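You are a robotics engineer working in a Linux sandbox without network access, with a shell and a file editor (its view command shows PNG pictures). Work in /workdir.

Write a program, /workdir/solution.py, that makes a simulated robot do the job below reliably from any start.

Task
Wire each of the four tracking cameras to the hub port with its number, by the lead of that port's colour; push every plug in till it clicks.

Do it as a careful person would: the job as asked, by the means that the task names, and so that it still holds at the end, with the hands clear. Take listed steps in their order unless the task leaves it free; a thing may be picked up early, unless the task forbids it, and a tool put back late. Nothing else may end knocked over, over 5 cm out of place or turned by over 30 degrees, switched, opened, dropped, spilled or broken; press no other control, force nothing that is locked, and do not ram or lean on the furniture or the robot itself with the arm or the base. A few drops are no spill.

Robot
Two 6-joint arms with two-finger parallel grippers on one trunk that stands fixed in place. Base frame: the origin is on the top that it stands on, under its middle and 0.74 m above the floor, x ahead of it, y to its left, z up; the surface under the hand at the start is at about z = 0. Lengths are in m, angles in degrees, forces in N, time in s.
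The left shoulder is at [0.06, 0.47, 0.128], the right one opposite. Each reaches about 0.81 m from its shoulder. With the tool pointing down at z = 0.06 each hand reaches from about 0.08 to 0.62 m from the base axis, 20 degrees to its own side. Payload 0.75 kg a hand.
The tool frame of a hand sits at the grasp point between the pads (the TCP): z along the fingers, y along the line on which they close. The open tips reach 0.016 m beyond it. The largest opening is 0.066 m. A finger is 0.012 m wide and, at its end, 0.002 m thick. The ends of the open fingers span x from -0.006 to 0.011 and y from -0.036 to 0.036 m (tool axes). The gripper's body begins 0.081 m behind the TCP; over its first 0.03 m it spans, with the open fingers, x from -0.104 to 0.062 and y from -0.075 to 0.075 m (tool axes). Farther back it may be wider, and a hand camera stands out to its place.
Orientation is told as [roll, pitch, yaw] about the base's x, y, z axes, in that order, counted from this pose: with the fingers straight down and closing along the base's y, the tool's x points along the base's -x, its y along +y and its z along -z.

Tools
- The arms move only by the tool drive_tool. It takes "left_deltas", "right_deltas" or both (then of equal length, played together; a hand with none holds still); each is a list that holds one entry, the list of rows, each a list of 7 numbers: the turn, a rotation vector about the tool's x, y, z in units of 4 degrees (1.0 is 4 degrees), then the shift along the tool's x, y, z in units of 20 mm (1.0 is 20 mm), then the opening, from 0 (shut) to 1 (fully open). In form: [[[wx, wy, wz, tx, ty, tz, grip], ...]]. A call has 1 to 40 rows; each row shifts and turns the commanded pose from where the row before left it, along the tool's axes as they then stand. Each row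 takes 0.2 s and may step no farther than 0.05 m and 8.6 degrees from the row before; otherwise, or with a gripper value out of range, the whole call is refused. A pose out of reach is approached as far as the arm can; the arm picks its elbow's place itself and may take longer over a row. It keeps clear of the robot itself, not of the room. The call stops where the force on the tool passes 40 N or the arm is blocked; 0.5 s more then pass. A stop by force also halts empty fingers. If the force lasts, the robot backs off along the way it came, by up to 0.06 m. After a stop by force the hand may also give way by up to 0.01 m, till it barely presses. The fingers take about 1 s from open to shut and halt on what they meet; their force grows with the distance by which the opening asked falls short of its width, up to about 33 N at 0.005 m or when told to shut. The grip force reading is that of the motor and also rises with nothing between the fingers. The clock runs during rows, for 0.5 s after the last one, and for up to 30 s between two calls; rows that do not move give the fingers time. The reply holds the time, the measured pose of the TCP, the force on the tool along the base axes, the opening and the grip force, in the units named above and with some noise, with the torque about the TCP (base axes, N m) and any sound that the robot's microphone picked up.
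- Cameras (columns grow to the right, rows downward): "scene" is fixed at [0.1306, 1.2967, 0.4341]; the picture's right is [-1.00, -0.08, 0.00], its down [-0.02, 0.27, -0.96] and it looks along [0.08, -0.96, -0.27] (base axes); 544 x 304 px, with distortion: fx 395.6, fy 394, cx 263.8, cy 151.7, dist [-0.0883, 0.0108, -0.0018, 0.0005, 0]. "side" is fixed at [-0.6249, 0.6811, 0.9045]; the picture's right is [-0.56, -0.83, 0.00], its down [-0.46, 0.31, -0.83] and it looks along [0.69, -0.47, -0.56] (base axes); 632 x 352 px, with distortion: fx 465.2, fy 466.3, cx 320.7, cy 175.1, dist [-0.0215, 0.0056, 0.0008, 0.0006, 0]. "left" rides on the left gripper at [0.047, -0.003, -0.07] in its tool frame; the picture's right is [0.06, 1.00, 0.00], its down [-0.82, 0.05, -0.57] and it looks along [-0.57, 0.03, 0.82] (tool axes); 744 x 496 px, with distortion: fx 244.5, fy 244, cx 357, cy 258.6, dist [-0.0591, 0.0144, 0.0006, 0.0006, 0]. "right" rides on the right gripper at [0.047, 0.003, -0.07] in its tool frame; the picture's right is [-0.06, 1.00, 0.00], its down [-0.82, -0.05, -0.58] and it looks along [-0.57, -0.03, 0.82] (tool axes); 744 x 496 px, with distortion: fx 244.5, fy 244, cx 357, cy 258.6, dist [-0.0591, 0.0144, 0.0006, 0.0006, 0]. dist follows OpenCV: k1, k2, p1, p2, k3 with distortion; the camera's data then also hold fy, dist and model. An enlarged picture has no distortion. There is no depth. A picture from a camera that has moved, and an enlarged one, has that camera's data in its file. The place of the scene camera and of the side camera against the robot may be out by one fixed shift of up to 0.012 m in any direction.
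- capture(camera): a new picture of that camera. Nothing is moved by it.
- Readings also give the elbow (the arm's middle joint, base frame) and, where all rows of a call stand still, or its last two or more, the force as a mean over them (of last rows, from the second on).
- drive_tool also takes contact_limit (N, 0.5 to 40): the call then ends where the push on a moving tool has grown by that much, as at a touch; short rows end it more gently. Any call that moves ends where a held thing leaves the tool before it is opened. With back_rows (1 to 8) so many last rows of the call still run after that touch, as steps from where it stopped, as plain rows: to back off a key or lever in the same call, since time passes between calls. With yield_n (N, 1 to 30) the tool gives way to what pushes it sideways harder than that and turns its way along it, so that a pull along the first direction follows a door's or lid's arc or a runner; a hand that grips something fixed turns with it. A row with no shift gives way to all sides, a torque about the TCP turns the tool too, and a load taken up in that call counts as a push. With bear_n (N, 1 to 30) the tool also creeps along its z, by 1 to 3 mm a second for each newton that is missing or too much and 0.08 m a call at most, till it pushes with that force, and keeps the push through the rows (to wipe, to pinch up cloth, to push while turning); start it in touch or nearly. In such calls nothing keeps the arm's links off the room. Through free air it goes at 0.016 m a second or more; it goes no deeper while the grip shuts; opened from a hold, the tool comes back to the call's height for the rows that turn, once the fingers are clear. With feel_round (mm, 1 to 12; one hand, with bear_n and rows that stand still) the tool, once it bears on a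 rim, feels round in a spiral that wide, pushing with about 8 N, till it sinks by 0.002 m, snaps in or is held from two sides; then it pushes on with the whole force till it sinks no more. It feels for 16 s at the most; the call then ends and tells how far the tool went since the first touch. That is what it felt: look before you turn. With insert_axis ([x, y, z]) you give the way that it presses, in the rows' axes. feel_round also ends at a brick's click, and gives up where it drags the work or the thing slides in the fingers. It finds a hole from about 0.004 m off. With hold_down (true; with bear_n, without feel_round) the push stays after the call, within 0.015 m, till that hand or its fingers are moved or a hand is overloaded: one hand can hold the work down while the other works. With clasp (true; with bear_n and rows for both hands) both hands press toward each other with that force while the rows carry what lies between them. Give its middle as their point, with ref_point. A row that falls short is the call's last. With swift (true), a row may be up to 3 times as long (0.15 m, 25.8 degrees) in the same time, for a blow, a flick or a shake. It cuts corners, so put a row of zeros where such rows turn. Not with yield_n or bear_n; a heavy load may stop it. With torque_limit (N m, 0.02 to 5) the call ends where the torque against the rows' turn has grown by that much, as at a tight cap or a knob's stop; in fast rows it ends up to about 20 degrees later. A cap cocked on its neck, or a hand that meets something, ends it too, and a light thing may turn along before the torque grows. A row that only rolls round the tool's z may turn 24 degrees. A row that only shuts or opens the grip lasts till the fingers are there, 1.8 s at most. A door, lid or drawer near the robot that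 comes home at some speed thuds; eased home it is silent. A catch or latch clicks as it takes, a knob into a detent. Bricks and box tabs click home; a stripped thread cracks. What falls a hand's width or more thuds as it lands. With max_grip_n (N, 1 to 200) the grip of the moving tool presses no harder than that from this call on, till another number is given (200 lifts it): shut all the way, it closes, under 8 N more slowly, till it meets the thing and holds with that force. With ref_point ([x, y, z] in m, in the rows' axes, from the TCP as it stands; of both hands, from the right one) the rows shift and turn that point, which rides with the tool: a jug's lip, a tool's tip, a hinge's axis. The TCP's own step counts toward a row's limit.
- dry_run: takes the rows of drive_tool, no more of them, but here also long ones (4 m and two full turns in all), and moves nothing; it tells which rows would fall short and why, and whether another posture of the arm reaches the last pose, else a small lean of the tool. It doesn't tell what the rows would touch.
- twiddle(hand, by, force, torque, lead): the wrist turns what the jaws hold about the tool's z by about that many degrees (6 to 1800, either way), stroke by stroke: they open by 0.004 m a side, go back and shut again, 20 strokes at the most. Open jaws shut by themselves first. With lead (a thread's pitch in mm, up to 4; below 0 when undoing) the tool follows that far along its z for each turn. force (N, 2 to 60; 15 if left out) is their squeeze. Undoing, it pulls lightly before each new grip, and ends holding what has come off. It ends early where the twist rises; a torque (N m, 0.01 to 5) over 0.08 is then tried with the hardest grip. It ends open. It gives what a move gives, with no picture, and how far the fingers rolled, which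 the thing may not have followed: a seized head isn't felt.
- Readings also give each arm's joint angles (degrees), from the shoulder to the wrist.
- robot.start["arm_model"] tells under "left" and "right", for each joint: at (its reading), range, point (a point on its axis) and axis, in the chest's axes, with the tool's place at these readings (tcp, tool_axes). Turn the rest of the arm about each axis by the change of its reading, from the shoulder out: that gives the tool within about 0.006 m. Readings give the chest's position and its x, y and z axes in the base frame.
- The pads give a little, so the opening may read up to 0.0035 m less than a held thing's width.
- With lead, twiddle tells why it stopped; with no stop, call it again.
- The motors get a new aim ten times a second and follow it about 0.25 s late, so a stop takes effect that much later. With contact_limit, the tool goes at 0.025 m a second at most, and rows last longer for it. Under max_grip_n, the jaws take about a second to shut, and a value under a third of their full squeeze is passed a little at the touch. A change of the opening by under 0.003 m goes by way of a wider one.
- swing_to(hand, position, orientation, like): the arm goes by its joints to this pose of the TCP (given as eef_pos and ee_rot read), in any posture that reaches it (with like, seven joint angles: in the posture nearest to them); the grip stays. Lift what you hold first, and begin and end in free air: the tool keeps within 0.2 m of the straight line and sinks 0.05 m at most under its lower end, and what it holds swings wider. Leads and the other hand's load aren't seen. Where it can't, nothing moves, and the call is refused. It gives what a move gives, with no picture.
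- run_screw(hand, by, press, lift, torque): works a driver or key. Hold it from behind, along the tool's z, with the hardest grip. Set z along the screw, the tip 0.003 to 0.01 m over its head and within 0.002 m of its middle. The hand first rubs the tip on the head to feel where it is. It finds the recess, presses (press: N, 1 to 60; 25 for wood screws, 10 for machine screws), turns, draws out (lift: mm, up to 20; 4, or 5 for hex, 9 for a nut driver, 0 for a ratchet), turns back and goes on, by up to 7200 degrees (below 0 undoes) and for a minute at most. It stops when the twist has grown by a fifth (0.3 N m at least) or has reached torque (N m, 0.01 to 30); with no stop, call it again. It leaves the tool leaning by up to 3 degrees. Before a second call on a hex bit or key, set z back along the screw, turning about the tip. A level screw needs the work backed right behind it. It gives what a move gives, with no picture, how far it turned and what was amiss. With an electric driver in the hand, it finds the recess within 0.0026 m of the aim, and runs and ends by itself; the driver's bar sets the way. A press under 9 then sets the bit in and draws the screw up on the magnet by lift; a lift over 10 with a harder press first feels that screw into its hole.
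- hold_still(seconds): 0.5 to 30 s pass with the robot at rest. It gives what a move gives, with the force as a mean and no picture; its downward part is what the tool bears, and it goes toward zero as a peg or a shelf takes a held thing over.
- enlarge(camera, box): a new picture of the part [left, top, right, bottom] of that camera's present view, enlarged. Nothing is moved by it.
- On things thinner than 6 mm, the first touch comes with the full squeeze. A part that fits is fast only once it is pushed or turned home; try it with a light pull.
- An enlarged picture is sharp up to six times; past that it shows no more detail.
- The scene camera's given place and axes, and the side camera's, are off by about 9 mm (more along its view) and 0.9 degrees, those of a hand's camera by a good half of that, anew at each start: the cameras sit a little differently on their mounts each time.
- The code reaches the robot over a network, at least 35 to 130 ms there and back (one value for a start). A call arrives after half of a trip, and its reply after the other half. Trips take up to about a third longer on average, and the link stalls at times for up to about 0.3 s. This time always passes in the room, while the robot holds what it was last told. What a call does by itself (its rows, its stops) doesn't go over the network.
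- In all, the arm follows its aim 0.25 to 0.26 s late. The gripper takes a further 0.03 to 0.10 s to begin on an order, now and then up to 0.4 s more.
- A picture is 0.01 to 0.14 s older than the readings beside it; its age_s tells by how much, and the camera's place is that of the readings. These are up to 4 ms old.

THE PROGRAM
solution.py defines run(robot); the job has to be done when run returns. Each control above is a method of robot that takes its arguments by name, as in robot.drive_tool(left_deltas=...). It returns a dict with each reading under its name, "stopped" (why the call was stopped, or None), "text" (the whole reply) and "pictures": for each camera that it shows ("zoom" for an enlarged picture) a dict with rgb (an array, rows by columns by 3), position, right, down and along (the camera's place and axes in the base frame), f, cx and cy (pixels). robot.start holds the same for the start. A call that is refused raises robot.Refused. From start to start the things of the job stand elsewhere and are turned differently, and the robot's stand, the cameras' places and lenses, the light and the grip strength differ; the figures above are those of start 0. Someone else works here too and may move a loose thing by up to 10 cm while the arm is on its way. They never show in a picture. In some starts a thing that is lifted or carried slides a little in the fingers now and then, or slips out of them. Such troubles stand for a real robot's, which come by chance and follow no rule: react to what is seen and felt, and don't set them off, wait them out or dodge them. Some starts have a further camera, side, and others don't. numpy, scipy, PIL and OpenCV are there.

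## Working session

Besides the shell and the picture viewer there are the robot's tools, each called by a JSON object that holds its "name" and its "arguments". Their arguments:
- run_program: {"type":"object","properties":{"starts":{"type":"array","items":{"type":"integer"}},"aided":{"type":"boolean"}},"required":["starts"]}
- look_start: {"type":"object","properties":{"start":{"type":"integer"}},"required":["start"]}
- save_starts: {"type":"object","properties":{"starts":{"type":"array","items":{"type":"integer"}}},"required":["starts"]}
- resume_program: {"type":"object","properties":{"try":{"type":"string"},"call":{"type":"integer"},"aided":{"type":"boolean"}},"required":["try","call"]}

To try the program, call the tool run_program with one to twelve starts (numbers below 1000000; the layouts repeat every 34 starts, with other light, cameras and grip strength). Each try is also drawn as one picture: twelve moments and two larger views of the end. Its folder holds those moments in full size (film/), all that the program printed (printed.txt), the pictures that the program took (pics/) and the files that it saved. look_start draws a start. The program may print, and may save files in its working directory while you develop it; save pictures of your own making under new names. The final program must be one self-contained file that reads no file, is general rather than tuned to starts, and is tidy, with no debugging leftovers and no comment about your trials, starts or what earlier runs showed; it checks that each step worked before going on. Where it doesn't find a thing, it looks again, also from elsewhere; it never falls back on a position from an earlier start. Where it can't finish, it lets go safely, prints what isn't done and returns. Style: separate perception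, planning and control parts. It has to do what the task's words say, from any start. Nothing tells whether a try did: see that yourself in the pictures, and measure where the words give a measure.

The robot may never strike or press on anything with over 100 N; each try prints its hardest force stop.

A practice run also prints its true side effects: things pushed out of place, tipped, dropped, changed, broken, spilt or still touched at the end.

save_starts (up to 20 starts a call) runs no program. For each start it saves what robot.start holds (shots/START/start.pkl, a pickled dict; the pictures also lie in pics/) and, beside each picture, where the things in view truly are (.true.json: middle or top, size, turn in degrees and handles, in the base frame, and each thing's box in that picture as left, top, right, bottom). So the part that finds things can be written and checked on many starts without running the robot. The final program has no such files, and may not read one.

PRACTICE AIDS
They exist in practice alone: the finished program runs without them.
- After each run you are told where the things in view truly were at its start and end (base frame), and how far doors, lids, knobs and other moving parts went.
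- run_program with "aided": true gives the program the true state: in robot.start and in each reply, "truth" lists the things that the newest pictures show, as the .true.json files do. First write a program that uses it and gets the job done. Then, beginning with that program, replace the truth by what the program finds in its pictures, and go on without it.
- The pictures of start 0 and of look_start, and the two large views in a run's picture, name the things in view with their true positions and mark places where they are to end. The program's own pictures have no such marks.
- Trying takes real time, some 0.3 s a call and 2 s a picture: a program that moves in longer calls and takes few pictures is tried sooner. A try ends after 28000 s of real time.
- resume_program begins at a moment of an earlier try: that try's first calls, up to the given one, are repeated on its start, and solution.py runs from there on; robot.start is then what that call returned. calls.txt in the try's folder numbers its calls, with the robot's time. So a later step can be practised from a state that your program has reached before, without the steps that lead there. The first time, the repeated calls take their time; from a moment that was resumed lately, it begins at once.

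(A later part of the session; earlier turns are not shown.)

```bash
cd /workdir && ls && wc -l src/*.py && cat mk.py build.py dbg.py
```

```text
_lib.py
build.py
dbg.py
dev.py
exp_base.py
geo.py
m1.py
m2.py
mk.py
mont.py
pics
runs
shots
show.py
solution.py
src
start0
t1.py
t10.py
t2.py
t3.py
t4.py
t5.py
t6.py
t7.py
t8.py
t9.py
v
x1.py
x2.py
x3.py
x4.py
x5.py
   87 src/a_head.py
  149 src/b_view.py
  115 src/c_socket.py
  221 src/d_plug.py
   43 src/e_finger.py
  114 src/f_reach.py
   90 src/g_room.py
  164 src/h_plan.py
  123 src/k_hand.py
  200 src/m_skills.py
  181 src/p_job.py
 1487 total
import sys,build
t=build.text()
for f in sys.argv[1:]: t+=open(f).read()
open('/workdir/solution.py','w').write(t); compile(t,'s','exec')
import glob,sys
def text(dev=False):
    t=''.join(open(f).read() for f in sorted(glob.glob('/workdir/src/*.py')))
    return t
def load():
    import types
    m=types.ModuleType('sol'); open('/workdir/_lib.py','w').write(text())
    exec(compile(text(),'/workdir/_lib.py','exec'),m.__dict__); return m


# ---- development only
import pickle as _pk, functools as _ft, traceback as _tb, time as _tm
_LOG=[]; _T=[]; _NOW=[0.0]; _CALL=[0]
def D(T): return '%s %s'%(np.round(T[:3,3]*1000,1).tolist(),np.round(Rotation.from_matrix(T[:3,:3]).as_euler('xyz',degrees=True),0).astype(int).tolist())
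def say(*a): _T.append('%5.0f c%-3d '%(_NOW[0],_CALL[0])+' '.join(str(x) for x in a))
def keep(tag,**kw):
    for k,v in kw.items():
        if isinstance(v,View):
            kw[k]=dict(pose=v.pose,n=getattr(v,'n',None),hand=getattr(v,'hand',None))
    _LOG.append((tag,kw))
def dump():
    _pk.dump(_LOG,open('log.pkl','wb')); open('trace.txt','w').write('\n'.join(_T)+'\n')
def after(owner,name):
    def deco(f):
        g=getattr(owner,name) if owner else globals()[name]
        def w(*a,**k):
            r=g(*a,**k); f(r,*a,**k); return r
        if owner: setattr(owner,name,w)
        else: globals()[name]=w
    return deco
def G(g): return 'grasp(%d,%d,%d)'%(g.yaw,g.pitch,g.roll)
_N=[0]; _STAT={}
def stat(k): _STAT[k]=_STAT.get(k,0)+1
@after(Hand,'look')
def _(v,h,*a,**k):
    _CALL[0]+=1; v.n=_N[0]; v.hand=h.name; _N[0]+=1; keep('look',view=v,tool=h.tool,opening=h.opening)
@after(Hand,'read')
def _(r,h,reply):
    _NOW[0]=reply['time']; _CALL[0]+=('arm_model' not in reply)
    extra=[l for l in reply['text'].split('\n') if not l.startswith(('left_','right_','chest','time','left joints','right joints'))]
    if extra and 'arm_model' not in reply: say('    !',h.name,' | '.join(extra)[:260].replace('the force on the tool changed by as much as was asked; the commanded pose now lies on the row\'s line, as far along as the tool got','LIMIT'))
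@after(Hand,'move')
def _(r,h,*tools,**k):
    if not r and 'contact_limit' not in k: say('    ! move short',h.name,D(h.tool),'wanted',D(tools[-1])); stat('short')
@after(Hand,'calibrate')
def _(r,h,v): say('calib',h.name,r,D(inverse(h.told_mount)@h.mount))
@after(None,'find_sockets')
def _(r,v,*a,**k):
    say('  sockets #%d'%v.n,[(c[0],int(T[0,3]*1000),int(T[1,3]*1000),int(T[2,3]*1000)) for c,T in r])
    for c,T in r: keep('socket',view=v,socket=T)
@after(None,'loose_plugs')
def _(r,v,*a):
    say('  loose #%d'%v.n,[(p.colour[0],round(float(p.score),2),int(p.pose[0,3]*1000),int(p.pose[1,3]*1000),int(heading(p.pose))) for p in r])
@after(None,'measure_lying')
def _(r,v,c,g,w): keep('plug',view=v,plug=r[0],colour=c,guess=g,kind='lying'); say('  lying #%d'%v.n,c,D(r[0]),round(r[1],2))
@after(None,'surroundings')
def _(r,v,c,p):
    if any(r): say('    covered' if r[0] else '    crowded')
@after(None,'measure_held')
def _(r,v,c,g):
    keep('plug',view=v,plug=g if r is None else r,colour=c,guess=g,kind='held')
    if r is None: say('  held NOT FOUND #%d'%v.n); stat('heldfail')
    else: say('  held #%d change'%v.n,D(inverse(g)@r))
@after(Entry,'sight')
def _(r,e,p):
    keep('socket',view=_LOG[[i for i,l in enumerate(_LOG) if l[0]=='look'][-1]][1]['view'],socket=e.seen)
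    say('  sight',r,'off',np.round(e.offset()*1000,1).tolist(),'sock',D(e.seen),'held',D(e.held))
@after(Entry,'line_up')
def _(r,e): say('  lined',r,np.round(e.offset()*1000,1).tolist())
@after(Entry,'push')
def _(r,e,f): say('  push',f,np.round(e.offset()*1000,1).tolist(),e.hand.clicked,e.hand.reply[e.hand.name+'_wrist_force'])
@after(Entry,'push_home')
def _(r,e,feel):
    say('  home',r,np.round(e.offset()*1000,1).tolist())
    if not r: stat('miss')
    elif not e.hand.clicked: stat('silent')
@after(None,'sits_in_socket')
def _(r,v,c,s):
    keep('sits',view=v,colour=c,socket=s); say('  sits #%d'%v.n,c,r)
    if not r: stat('notsit')
@after(None,'close_in')
def _(r,h,rail,p,g): say('  closed in',r,np.round((h.tool-g.tool(p.pose,0,p.crowded))[:3,3]*1000,1).tolist())
@after(Hand,'set_opening')
def _(r,h,o):
    if o==0: say('  shut',h.opening)
@after(None,'grip_plug')
def _(r,h,p,g):
    if r is None: say('  GRIP FAILED'); stat('gripfail')
@after(None,'set_down')
def _(r,h,t): say('  set down',D(t)); stat('down')
@after(Planner,'shift')
def _(r,pl,plug,*a): say(' shift',None if r is None else (r[0].name,G(r[1]),D(r[2])))
@after(Planner,'next_task')
def _(r,pl,*a):
    if r: say('TASK',r[0].colour,'socket y',int(r[0].rough[1,3]*1000),'plug',D(r[1].pose),'gap',int(1000*pl.rail.gap(r[1].pose[:3,3])),'tries',r[0].tries)
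@after(Job,'search')
def _(r,j,o): say('SEARCHED',j.missing()); stat('search')
_take=Job.take
def _take2(j,h,p,g,room):
    say(' take',h.name,G(g),'clear',round(1000*j.planner.clearance(h.arm,g,p.pose))); stat('take'); return _take(j,h,p,g,room)
Job.take=_take2
_run=run
def run(robot):
    try: _run(robot)
    except Exception: say(_tb.format_exc()); print(_tb.format_exc()[-600:])
    finally: print(_STAT); dump()
```

```bash
cd /workdir && cat src/a_head.py src/b_view.py src/c_socket.py
```

```text
"""Wire four tracking cameras to their hub ports with the leads of the ports' colours.

Each colour marks two sockets, one on a camera and one on the hub. The hand cameras find the
sockets and the loose plugs; a hand takes a plug from above, lines it up by sight and pushes it in.

Parts: geometry, perception, planning, control, job. Lengths are in m, angles in degrees.
A pose is a 4 x 4 matrix. Plug and socket frames have x along the way in, y left and z up.
"""
import itertools

import cv2
import numpy as np
from scipy.spatial.transform import Rotation

COLOURS = ("red", "yellow", "green", "blue")
HANDS = ("left", "right")

# A plug, about the middle of its body.
BODY = np.array([0.028, 0.017, 0.015])
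BODY_ROUNDING = 0.0018
TIP = np.array([0.0128, 0.012, 0.0082])
TIP_CHAMFER = 0.0016
BOOT_LENGTH, BOOT_RADII = 0.012, (0.005, 0.0033)
NOSE = BODY[0] / 2 + TIP[0]

# A socket's print, width by height: the coloured frame outside and inside, and the metal rim.
FRAME_OUTER = np.array([0.029, 0.0258])
FRAME_INNER = np.array([0.0191, 0.0163])
RIM = np.array([0.0136, 0.0097])


# ======================================================================== geometry

def rot(axis, degrees):
    return Rotation.from_euler(axis, degrees, degrees=True).as_matrix()


def pose(position=(0.0, 0.0, 0.0), turn=None):
    matrix = np.eye(4)
    matrix[:3, 3] = position
    if turn is not None:
        matrix[:3, :3] = turn
    return matrix


def inverse(matrix):
    return pose(-matrix[:3, :3].T @ matrix[:3, 3], matrix[:3, :3].T)


def apply(matrix, points):
    return np.asarray(points, float) @ matrix[:3, :3].T + matrix[:3, 3]


def shifted(matrix, step):
    return pose(matrix[:3, 3] + step, matrix[:3, :3])


def turn_vector(turn):
    """The rotation vector of a rotation matrix, in degrees."""
    return Rotation.from_matrix(turn).as_rotvec(degrees=True)


def turn_matrix(vector):
    return Rotation.from_rotvec(vector, degrees=True).as_matrix()


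def distance(first, second):
    return float(np.linalg.norm(first[:3, 3] - second[:3, 3]))


def turn_between(first, second):
    return float(np.linalg.norm(turn_vector(first[:3, :3].T @ second[:3, :3])))


def heading(matrix):
    return float(np.degrees(np.arctan2(matrix[1, 0], matrix[0, 0])))


def wrap(degrees):
    return (degrees + 180.0) % 360.0 - 180.0


def unit(vectors):
    vectors = np.asarray(vectors, float)
    return vectors / (np.linalg.norm(vectors, axis=-1, keepdims=True) + 1e-12)


# ======================================================================== perception

TABLE_TINT = np.array([1.19, 1.0, 0.786])
# Hue range and least saturation of each lead, once the picture is white balanced.
HUES = {"red": (-18, 15, 0.40), "yellow": (37, 60, 0.50), "green": (72, 165, 0.17),
        "blue": (200, 250, 0.25)}
# The direction in RGB in which each socket frame differs from the dark face round it.
FRAME_TINTS = {"red": (0.90, -0.30, -0.30), "yellow": (0.35, 0.60, -0.72),
               "green": (-0.55, 0.80, -0.25), "blue": (-0.62, -0.10, 0.78)}


def white_balance(picture):
    """Channel gains that give the table, which fills the top of a hand picture, its known tint."""
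    rgb = picture["rgb"]
    seen = np.median(rgb[:rgb.shape[0] // 4].reshape(-1, 3), axis=0) + 1.0
    return np.clip(TABLE_TINT * seen[1] / seen, 0.8, 1.25)


class View:
    """A white balanced picture with the geometry of its camera."""

    def __init__(self, picture, gains):
        self.rgb = picture["rgb"].astype(np.float32) * np.float32(gains / 255.0)
        self.height, self.width = self.rgb.shape[:2]
        self.focal = np.array([picture["f"], picture.get("fy", picture["f"])], float)
        self.centre = np.array([picture["cx"], picture["cy"]], float)
        self.dist = np.array(picture.get("dist", np.zeros(5)), float)
        u, _, v = np.linalg.svd(np.array([picture["right"], picture["down"], picture["along"]]).T)
        self.place(pose(picture["position"], u @ v))
        self._hsv = None
        self._members = {}

    def place(self, camera):
        self.pose, self.eye = camera, camera[:3, 3]

    def project(self, points):
        """Pixels of base frame points; those far off the optical axis go outside the picture."""
        local = (np.asarray(points, float) - self.eye) @ self.pose[:3, :3]
        depth = np.maximum(local[..., 2], 1e-4)
        x, y = local[..., 0] / depth, local[..., 1] / depth
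        r2 = np.minimum(x * x + y * y, 5.0)
        k1, k2, p1, p2, k3 = self.dist
        gain = 1 + r2 * (k1 + r2 * (k2 + r2 * k3))
        bent = np.stack([x * gain + 2 * p1 * x * y + p2 * (r2 + 2 * x * x),
                         y * gain + 2 * p2 * x * y + p1 * (r2 + 2 * y * y)], axis=-1)
        return np.where(x[..., None] ** 2 + y[..., None] ** 2 < 5.0,
                        bent * self.focal + self.centre, -1000.0)

    def rays(self, pixels):
        matrix = np.array([[self.focal[0], 0, self.centre[0]], [0, self.focal[1], self.centre[1]],
                           [0, 0, 1]])
        flat = cv2.undistortPoints(np.asarray(pixels, float).reshape(-1, 1, 2), matrix, self.dist)
        return unit(np.c_[flat.reshape(-1, 2), np.ones(len(flat))] @ self.pose[:3, :3].T)

    def inside(self, pixels, margin=0.0):
        limit = np.array([self.width, self.height]) - 1 - margin
        return np.all((pixels >= margin) & (pixels <= limit), axis=-1)

    def pixels_per_metre(self, point):
        return self.focal[0] / max((point - self.eye) @ self.pose[:3, 2], 0.02)

    def hsv(self):
        if self._hsv is None:
            self._hsv = cv2.cvtColor(cv2.GaussianBlur(self.rgb, (0, 0), 0.8), cv2.COLOR_RGB2HSV)
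        return self._hsv

    def member(self, colour):
        """How surely each pixel has a lead's colour, from 0 to 1."""
        if colour not in self._members:
            low, high, least = HUES[colour]
            hue, saturation, value = cv2.split(self.hsv())
            off = np.abs(wrap(hue - (low + high) / 2)) - (high - low) / 2
            self._members[colour] = (np.clip(0.5 - off / 5, 0, 1)
                                     * np.clip(0.5 + (saturation - least) / 0.1, 0, 1)
                                     * np.clip((saturation * value - 0.015) / 0.025, 0, 1)
                                     ).astype(np.float32)
        return self._members[colour]


def sample(image, pixels):
    """Bilinear samples of an image at a two dimensional array of pixels; 0 outside it."""
    return cv2.remap(image, np.ascontiguousarray(pixels, np.float32), None, cv2.INTER_LINEAR)


# ------------------------------------------------------------------------ fitting edges

PROFILE_STEP = 0.5


def profiles(image, pixels, normals, reach, spread):
    """The image along each normal, averaged across it; also the offsets sampled."""
    offsets = np.arange(-reach - 4, reach + 4.01, PROFILE_STEP)
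    along = pixels[:, None] + offsets[None, :, None] * normals[:, None]
    across = normals[:, None, ::-1] * (1, -1)
    lines = [sample(image, along + k * spread * across) for k in (-1, -0.5, 0, 0.5, 1)]
    return np.mean(lines, axis=0), offsets


def slope(lines):
    """The change of each profile from one pixel before to one pixel after."""
    return np.roll(lines, -2, axis=1) - np.roll(lines, 2, axis=1)


def peaks(response, offsets, reach, choice=None):
    """Place (to a part of a pixel) and height of the best peak of each row within reach."""
    rows = np.arange(len(response))
    crest = (response >= np.roll(response, 1, axis=1)) & (response >= np.roll(response, -1, axis=1))
    merit = (response if choice is None else choice) * crest * (np.abs(offsets) <= reach)
    best = np.clip(np.argmax(merit * (1 - 0.3 * (offsets / reach) ** 2), axis=1), 2,
                   len(offsets) - 3)
    before, at, after = (response[rows, best + k] for k in (-2, 0, 2))
    part = np.clip((after - before) / np.maximum(2 * at - before - after, 1e-6), -1, 1)
    return offsets[best] + part * PROFILE_STEP, np.maximum(merit[rows, best], 0)


def outward_normals(view, points, tangents, outwards):
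    """Pixels of edge points and their picture normals, turned to the side of `outwards`."""
    pixels = view.project(points)
    normals = unit(view.project(points + 1e-4 * tangents) - pixels)[:, ::-1] * (1, -1)
    side = np.sum((view.project(points + 1e-4 * outwards) - pixels) * normals, axis=1)
    return pixels, normals * np.where(side < 0, -1.0, 1.0)[:, None]


def solve_pose(view, current, points, targets, normals, weights, prior, sigma, slack):
    """The pose that puts model points on their edges, with a robust loss and a prior.

    `sigma` holds the prior's spread along and about its own axes; `slack` is the pixel error
    beyond which an edge point is taken for an outlier. Returns the pose and the pixel errors.
    """
    def moved(matrix, step):
        return matrix @ pose(step[:3], turn_matrix(step[3:]))

    def errors(matrix):
        return np.sum((view.project(apply(matrix, points)) - targets) * normals, axis=1)

    probes = np.diag([1e-5] * 3 + [0.02] * 3)
    stiffness = 1 / np.asarray(sigma, float)
    for width in (4 * slack, 2 * slack, slack, slack):
        error = errors(current)
        jacobian = np.stack([(errors(moved(current, p)) - error) / p.sum() for p in probes], axis=1)
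        trust = np.sqrt(weights) / (1 + (error / width) ** 2) / slack
        off = inverse(prior) @ current
        off = np.r_[off[:3, 3], turn_vector(off[:3, :3])]
        step = np.linalg.lstsq(np.vstack([jacobian * trust[:, None], np.diag(stiffness)]),
                               -np.r_[error * trust, off * stiffness], rcond=None)[0]
        current = moved(current, step)
    return current, errors(current)


# ------------------------------------------------------------------------ sockets

def socket_edges(count=9):
    """Points on a socket's print: place, tangent, outward direction, rectangle and side."""
    rows = []
    for ring, size in enumerate((FRAME_OUTER, FRAME_INNER, RIM)):
        for side, (y, z) in enumerate(((1, 0), (-1, 0), (0, 1), (0, -1))):
            for s in np.linspace(-0.8, 0.8, count):
                place = (0, (y + s * abs(z)) * size[0] / 2, (z + s * abs(y)) * size[1] / 2)
                rows.append((*place, 0, abs(z), abs(y), 0, y, z, ring, side))
    rows = np.array(rows)
    return rows[:, :3], rows[:, 3:6], rows[:, 6:9], rows[:, 9].astype(int), rows[:, 10].astype(int)


def fit_socket(view, colour, guess, sigma, reach=0.002, hidden=None):
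    """Refine a socket's pose. Returns it with the share of each rectangle's sides that was seen.

    `hidden` tells which base frame points something in the hand covers.
    """
    points, tangents, outwards, ring, side = socket_edges()
    tint = view.rgb @ np.float32(FRAME_TINTS[colour])
    light = view.rgb.mean(axis=2)
    scale = view.pixels_per_metre(guess[:3, 3])
    current, good = guess, np.zeros(len(points), bool)
    for span in (reach, reach / 2, 0.0007, 0.0005):
        span = max(span * scale, 1.5)
        turn = current[:3, :3].T
        world = apply(current, points)
        pixels, normals = outward_normals(view, world, tangents @ turn, outwards @ turn)
        spread = max(0.0007 * scale, 0.7)
        lines, offsets = profiles(tint, pixels, normals, span, spread)
        response = slope(lines) * np.where(ring == 0, -1, 1)[:, None]
        lines, _ = profiles(light, pixels, normals, span, spread)
        gap = int(np.clip(0.0006 * scale, 1.5, 4) / PROFILE_STEP)
        ridge = lines - (np.roll(lines, gap, axis=1) + np.roll(lines, -gap, axis=1)) / 2
        response[ring == 2] = ridge[ring == 2]
        found, strength = peaks(response, offsets, span)
        usable = view.inside(pixels, span + 4) & (strength > 0.008) & ((ring < 2) | (scale > 2500))
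        if hidden is not None:
            usable &= ~hidden(world)
        if usable.sum() < 8:
            return current, np.zeros((3, 4))
        weights = usable * np.clip(strength / 0.03, 0, 1)
        slack = max(0.5, span / 6)
        current, error = solve_pose(view, current, points, pixels + found[:, None] * normals,
                                    normals, weights, guess, sigma, slack)
        good = usable & (np.abs(error) < max(0.6, 0.00017 * scale))
    seen = [[good[(ring == r) & (side == s)].mean() for s in range(4)] for r in range(3)]
    return current, np.array(seen)


def frame_response(tint, step):
    """How well a coloured frame, upright and of the right size, is centred at each map cell."""
    outer, inner = FRAME_OUTER / 2 / step, FRAME_INNER / 2 / step
    middle, band = (outer + inner) / 2, (outer - inner).mean()
    thin = max(1, int(round(band / 2)))
    contrasts = []
    for axis in (0, 1):
        length = int(inner[1 - axis]) * 2 - 1
        strip = cv2.blur(tint, (thin, length) if axis == 0 else (length, thin))
        for sign in (-1, 1):
            on, out, within = (np.roll(strip, sign * int(round(d)), axis=1 - axis) for d in
                               (middle[axis], middle[axis] + band, middle[axis] - band))
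            contrasts += [on - out, on - within]
    contrasts = np.sort(contrasts, axis=0)
    return (contrasts[0] + contrasts[1]) / 2


def search_sockets(view, colour, faces, width, height, count):
    """Likely poses of sockets of a colour on the given trial faces, best first."""
    step = 0.001
    y, z = np.meshgrid(np.arange(-width, width, step), np.arange(-height, height, step))
    cells = np.stack([np.zeros_like(y), y, z], axis=-1)
    tint = view.rgb @ np.float32(FRAME_TINTS[colour])
    if view.pixels_per_metre(faces[0][:3, 3]) > 2 / step:
        tint = cv2.GaussianBlur(tint, (0, 0), 1.5)
    finds = []
    for face in faces:
        pixels = view.project(apply(face, cells))
        response = frame_response(sample(tint, pixels), step) * view.inside(pixels)
        tops = (response > 0.012) & (response >= cv2.dilate(response, np.ones((15, 15))))
        finds += [(response[i, j], face @ pose(cells[i, j])) for i, j in np.argwhere(tops)]
    best = []
    for _, found in sorted(finds, key=lambda find: -find[0]):
        ray = unit(found[:3, 3] - view.eye)
        if len(best) < count and all(ray @ unit(b[:3, 3] - view.eye) < 0.9992 for b in best):
            best.append(found)
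    return best


def frame_colour(view, socket):
    """The lead colour that a socket's frame has against its own dark middle, or None."""
    points, _, _, ring, _ = socket_edges()
    band = (points[ring == 0] + points[ring == 1]) / 2
    on, within = (np.median(sample(view.rgb, view.project(apply(socket, p))[None])[0], axis=0)
                  for p in (band, 0.45 * points[ring == 2]))
    own = np.maximum(on - 0.7 * within, 1e-3)
    hue, saturation, _ = cv2.cvtColor(np.float32([[own]]), cv2.COLOR_RGB2HSV)[0, 0]
    for colour, (low, high, _) in HUES.items():
        if saturation > 0.25 and abs(wrap(hue - (low + high) / 2)) < (high - low) / 2 + 7:
            return colour
    return None


def find_sockets(view, faces, width, height, colours=COLOURS):
    """The sockets that a picture shows clearly near the trial faces, as (colour, pose)."""
    finds = []
    for colour in colours:
        for guess in search_sockets(view, colour, faces, width, height, 5):
            socket, seen = fit_socket(view, colour, guess, [0.03] * 3 + [4] * 3)
            if seen[:2].mean() > 0.75 and frame_colour(view, socket) == colour:
                finds.append((colour, socket))
    return finds
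```

```bash
cd /workdir && cat src/d_plug.py src/e_finger.py
```

```text
# ------------------------------------------------------------------------ plugs

def box_outline(eye, centre, size, rounding, spacing=0.0012):
    """Points on the outline of a rounded box seen from `eye`, with tangents and normals."""
    half = np.asarray(size) / 2 - rounding
    rows = [np.zeros((0, 9))]
    for a in range(3):
        b, c = (a + 1) % 3, (a + 2) % 3
        tangent = np.eye(3)[a]
        for sb, sc in itertools.product((-1, 1), repeat=2):
            corner = np.array(centre, float)
            corner[[b, c]] += sb * half[b], sc * half[c]
            normal = unit(np.cross(tangent, corner - eye))
            normal *= np.sign(normal[b] * sb + normal[c] * sc)
            if normal[b] * sb >= 0 and normal[c] * sc >= 0:
                run = np.linspace(-1, 1, int(2 * half[a] / spacing)) * (half[a] - 0.0007)
                points = corner + rounding * normal + run[:, None] * tangent
                rows.append(np.c_[points, np.tile(np.r_[tangent, normal], (len(run), 1))])
    return np.vstack(rows)


def behind_box(eye, points, half):
    """Whether the line of sight to each point passes through a box about the origin."""
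    ray = points - eye
    ray = np.where(np.abs(ray) < 1e-9, 1e-9, ray)
    crossings = np.stack([(-half - eye) / ray, (half - eye) / ray])
    enter, leave = crossings.min(axis=0).max(axis=1), crossings.max(axis=0).min(axis=1)
    return (enter < leave) & (enter < 1)


def plug_edges(eye):
    """Outline points of a plug's body and metal tip as seen from `eye`, and which are metal."""
    body = box_outline(eye, (0, 0, 0), BODY, BODY_ROUNDING)
    length = TIP[0] - TIP_CHAMFER
    tip = box_outline(eye, (BODY[0] / 2 + length / 2, 0, 0), (length, *TIP[1:]), 0.0, 0.0008)
    tip = tip[~behind_box(eye, tip[:, :3], BODY / 2 + 0.0003)]
    rows = np.vstack([body, tip])
    return rows[:, :3], rows[:, 3:6], rows[:, 6:], np.arange(len(rows)) >= len(body)


def fit_plug(view, colour, guess, sigma, reach=0.003, prior=None):
    """Refine a plug's pose. Returns it with the shares of body and tip outline that were seen."""
    member = view.member(colour)
    scale = view.pixels_per_metre(guess[:3, 3])
    prior = guess if prior is None else prior
    current, seen = guess, (0.0, 0.0)
    for stage, span in enumerate((reach, reach, reach / 2, 0.001, 0.0006, 0.0005)):
        span = max(span * scale, 1.5)
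        points, tangents, outwards, metal = plug_edges(apply(inverse(current), view.eye))
        turn = current[:3, :3].T
        pixels, normals = outward_normals(view, apply(current, points), tangents @ turn,
                                          outwards @ turn)
        spread = max(0.0004 * scale, 0.7)
        lines, offsets = profiles(view.rgb, pixels, normals, span, spread)
        change = np.linalg.norm(slope(lines), axis=2)
        own, _ = profiles(member, pixels, normals, span, spread)
        inner, outer = np.roll(own, 6, axis=1), np.roll(own, -6, axis=1)
        fitting = np.where(metal[:, None], (1 - inner) * (stage > 1), np.maximum(inner - outer, 0))
        found, strength = peaks(change, offsets, span, np.minimum(change, 0.3) * fitting)
        usable = view.inside(pixels, 4) & (strength > 0.015)
        if usable.sum() < 10:
            return current, (0.0, 0.0)
        weights = usable * np.clip(strength / 0.1, 0, 1)
        current, error = solve_pose(view, current, points, pixels + found[:, None] * normals,
                                    normals, weights, prior, sigma, max(0.6, span / 5))
        good = usable & (np.abs(error) < max(0.7, 0.00022 * scale))
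        seen = (good[~metal].mean(), good[metal].mean() if metal.any() else 0.0)
    return current, seen


def plug_probes():
    """Points of a plug's plan: on its body, on its boot, beside its body, on its metal tip."""
    x, y = BODY[:2] / 2
    body = [(a, b) for a in np.linspace(-x + 0.002, x - 0.002, 6) for b in (-0.006, 0, 0.006)]
    boot = [(-x - a, 0) for a in (0.002, 0.005, 0.008, 0.011, 0.014, 0.017)]
    beside = [(a, s * (y + 0.003)) for a in np.linspace(-x, x, 6) for s in (-1, 1)]
    beside += [(-x - a, s * 0.0085) for a in (0.004, 0.009) for s in (-1, 1)]
    tip = [(x + a, b) for a in (0.005, 0.009) for b in (-0.003, 0, 0.003)]
    return [np.array(points) for points in (body, boot, beside, tip)]


class TableMap:
    """A picture laid out flat at the heights of a lying plug's foot, axis and top."""

    STEP = 0.001

    def __init__(self, view, table, half_size):
        """`table` is a pose on the table top in the middle of the square to be mapped."""
        self.view, self.table, self.half = view, table, np.array(half_size, float)
        x, y = np.meshgrid(*(np.arange(-h, h, self.STEP) for h in self.half))
        self.pixels = [view.project(apply(table, np.stack([x, y, np.full_like(x, z)], axis=-1)))
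                       for z in (0.002, 0.008, 0.0135)]
        self.layers = {colour: [sample(view.member(colour), pixels) for pixels in self.pixels]
                       for colour in COLOURS}

    def cells(self, places):
        return (places + self.half) / self.STEP

    def candidates(self, colour):
        """Places where the colour lies thicker than a cable."""
        mask = (np.minimum(self.layers[colour][1], self.layers[colour][2]) > 0.5).astype(np.uint8)
        depth = cv2.GaussianBlur(cv2.distanceTransform(mask, cv2.DIST_L2, 5), (0, 0), 1.0)
        tops = np.argwhere((depth > 4.0) & (depth < 14) & (depth >= cv2.dilate(depth, np.ones((17, 17)))))
        tops = sorted(tops, key=lambda top: abs(depth[tuple(top)] - 8))[:14]
        return [top[::-1] * self.STEP - self.half for top in tops]

    def match(self, colour, place):
        """The best lie of a plug of this colour near a place: its score and its pose."""
        foot, axis, top = self.layers[colour]
        others = np.max([self.layers[c][2] for c in COLOURS if c != colour], axis=0)
        maps = (np.maximum(np.minimum(foot, top), 0.6 * others), np.maximum(axis, 0.5 * others),
                np.minimum(foot, top), np.minimum(axis, top))
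        best = np.array([*place, 0.0])
        for span, step, turns in ((0.012, 0.002, np.arange(0, 360, 10)),
                                  (0.002, 0.0007, np.arange(-9, 10, 1.5))):
            grid = np.arange(-span, span + 1e-6, step)
            tries = best + np.array(list(itertools.product(grid, grid, turns)))
            cos, sin = np.cos(np.radians(tries[:, 2:])), np.sin(np.radians(tries[:, 2:]))
            score = np.zeros(len(tries))
            for image, probe, weight in zip(maps, plug_probes(), (0.75, 0.25, -0.6, -0.4)):
                places = np.stack([tries[:, :1] + cos * probe[:, 0] - sin * probe[:, 1],
                                   tries[:, 1:2] + sin * probe[:, 0] + cos * probe[:, 1]], axis=-1)
                score += weight * sample(image, self.cells(places)).mean(axis=1)
            best = tries[score >= score.max() - 0.01].mean(axis=0) if span < 0.01 else tries[
                np.argmax(score)]
        return score.max(), self.table @ pose((*best[:2], BODY[2] / 2), rot("z", best[2]))

    def plugs(self, colour, least=0.7):
        """The plugs of a colour on the map as (score, pose), best first."""
        finds = sorted((self.match(colour, place) for place in self.candidates(colour)),
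                       key=lambda find: -find[0])
        kept = []
        for score, plug in finds:
            if score > least and all(np.linalg.norm((plug - k)[:3, 3]) > 0.015 for _, k in kept):
                kept.append((score, plug))
        return kept

    def clutter(self, colour):
        """Base frame places, a few millimetres apart, where leads of other colours lie."""
        mask = np.max([self.layers[c][0] for c in COLOURS if c != colour], axis=0) > 0.5
        places = np.argwhere(mask[::3, ::3])[:, ::-1] * 3 * self.STEP - self.half
        return apply(self.table, np.c_[places, np.zeros(len(places))])[:, :2]


def on_side(plug):
    """Whether a plug lies on its narrow side."""
    return abs(plug[2, 1]) > abs(plug[2, 2])


def measure_lying(view, colour, guess, was_on_side):
    """A lying plug fitted both flat and on its side: the better pose and how much of it was seen."""
    fits = []
    for roll in (0, 90):
        start = guess @ pose(turn=rot("x", roll))
        plug, _ = fit_plug(view, colour, start, [0.012] * 3 + [6] * 3)
        plug, seen = fit_plug(view, colour, plug, [0.012] * 3 + [6] * 3, 0.0015, start)
        fits.append((np.mean(seen) + 0.08 * (on_side(plug) == was_on_side), plug, seen[0]))
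    return max(fits, key=lambda fit: fit[0])[1:]


def measure_held(view, colour, guess):
    """The pose of a plug between the fingers, searched widely if it has slid; or None."""
    near = [(0, 0, 0), (0.003, 0, 0), (-0.003, 0, 0), (0, 0.003, 0), (0, -0.003, 0)]
    wide = itertools.product((-0.007, 0, 0.007), (-0.005, 0, 0.005), (-14, 0, 14))
    fits = []
    for starts, least in ((near, 0.8), (wide, 0.6)):
        fits += [fit_plug(view, colour, guess @ pose((x, 0, z), rot("y", pitch)),
                          [0.005, 0.002, 0.005, 2, 6, 2]) for x, z, pitch in starts]
        plug, seen = max(fits, key=lambda fit: 2 * fit[1][0] + fit[1][1])
        if (2 * seen[0] + seen[1]) / 3 > least:
            return plug
    return None


def hidden_by_hand(view, plug):
    """A test of which points a held plug and the fingers beside it cover."""
    to_plug = inverse(plug)
    eye = apply(to_plug, view.eye)
    tip = np.array([NOSE - TIP[0] / 2, 0, 0])

    def hidden(points):
        points = apply(to_plug, points)
        between_fingers = eye[1] + (points[:, 1] - eye[1]) * eye[0] / (eye[0] - points[:, 0])
        return (behind_box(eye, points, BODY / 2 + 0.001)
                | behind_box(eye - tip, points - tip, TIP / 2 + 0.001)
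                | (np.abs(between_fingers) > BODY[1] / 2 - 0.0007))

    return hidden


def colour_share(view, colours, points):
    """The share of the points at which a picture shows one of the colours."""
    pixels = view.project(points)[None]
    return float(np.mean(np.max([sample(view.member(c), pixels) for c in colours], axis=0) > 0.5))


def surroundings(view, colour, plug):
    """Whether another lead lies across a plug, and whether any lies where the fingers go."""
    level = pose(plug[:3, 3], rot("z", heading(plug)))
    along = np.arange(-0.012, 0.0121, 0.002)
    top = [(x, y, 0.009) for x in np.arange(-0.012, 0.024, 0.002) for y in (-0.004, 0, 0.004)]
    beside = [(x, side * y, -0.005) for x in along for y in np.arange(0.012, 0.02, 0.002)
              for side in (-1, 1)]
    others = [c for c in COLOURS if c != colour]
    return (colour_share(view, others, apply(level, top)) > 0.06,
            colour_share(view, others, apply(level, beside)) > 0.03)


def sits_in_socket(view, colour, socket):
    """Whether a picture shows a plug of the colour standing out from a socket, or close by it."""
    body, boot, beside, _ = plug_probes()
    shifts = np.array(list(itertools.product(*[np.arange(-0.02, 0.0201, 0.002)] * 2)))
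    score = np.zeros(len(shifts))
    for probe, height, weight in ((body, 0.004, 0.75), (boot[:4], 0, 0.25),
                                  (beside[beside[:, 0] < 0], 0, -0.6)):
        places = probe + shifts[:, None] - (BODY[0] / 2, 0)
        points = np.dstack([places, np.full(places.shape[:2], height)])
        score += weight * sample(view.member(colour), view.project(apply(socket, points))).mean(axis=1)
    return score.max() > 0.72


# ------------------------------------------------------------------------ fingertips

# Three edges of the +y finger as its camera sees them, in tool axes with the jaws shut:
# start, end and the direction away from the finger.
FINGER_EDGES = np.array([
    [(0.0069, 0.0, 0.0171), (-0.0013, 0.0, 0.0166), (0, -1, 0)],
    [(-0.0027, 0.0001, 0.0150), (-0.0096, 0.0019, -0.0035), (0, -1, 0)],
    [(0.0077, 0.0025, 0.0159), (0.0086, 0.0168, 0.0005), (1, 0, 0)]])


def finger_edges(opening, count=10):
    rows = []
    for side, (start, end, away) in itertools.product((-1, 1), FINGER_EDGES):
        points = np.linspace(start, end, count) + (0, opening / 2, 0)
        rows.append(np.c_[points, np.tile(np.r_[unit(end - start), away], (count, 1))]
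                    * np.tile((1, side, 1), 3))
    rows = np.vstack(rows)
    return rows[:, :3], rows[:, 3:6], rows[:, 6:]


def fit_fingers(view, tool, opening):
    """Where a picture shows the tool, which the readings put at `tool`; also the share seen."""
    points, tangents, outwards = finger_edges(opening)
    light = np.log(view.rgb.mean(axis=2) + 0.05)
    turn = tool[:3, :3].T
    _, normals = outward_normals(view, apply(tool, points), tangents @ turn, outwards @ turn)
    scale = view.pixels_per_metre(tool[:3, 3])
    shifts = np.array(list(itertools.product(np.arange(-0.012, 0.0121, 0.001), repeat=3)))
    pixels = view.project(apply(tool, points) + shifts[:, None])
    rise = sample(light, pixels + 0.0009 * scale * normals) - sample(
        light, pixels - 0.0009 * scale * normals)
    current = guess = shifted(tool, shifts[np.argmax(np.clip(rise, -0.5, 0.5).sum(axis=1))])
    for span in (0.0015 * scale, 0.0008 * scale):
        pixels, normals = outward_normals(view, apply(current, points), tangents @ turn,
                                          outwards @ turn)
        lines, offsets = profiles(view.rgb.mean(axis=2), pixels, normals, span, 1.0)
        found, strength = peaks(slope(lines), offsets, span)
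        current, error = solve_pose(view, current, points, pixels + found[:, None] * normals,
                                    normals, np.clip(strength / 0.08, 0, 1), guess,
                                    [0.003] * 3 + [0.3] * 3, 0.7)
    return current, np.mean((np.abs(error) < 0.0004 * scale) & (strength > 0.02))
```

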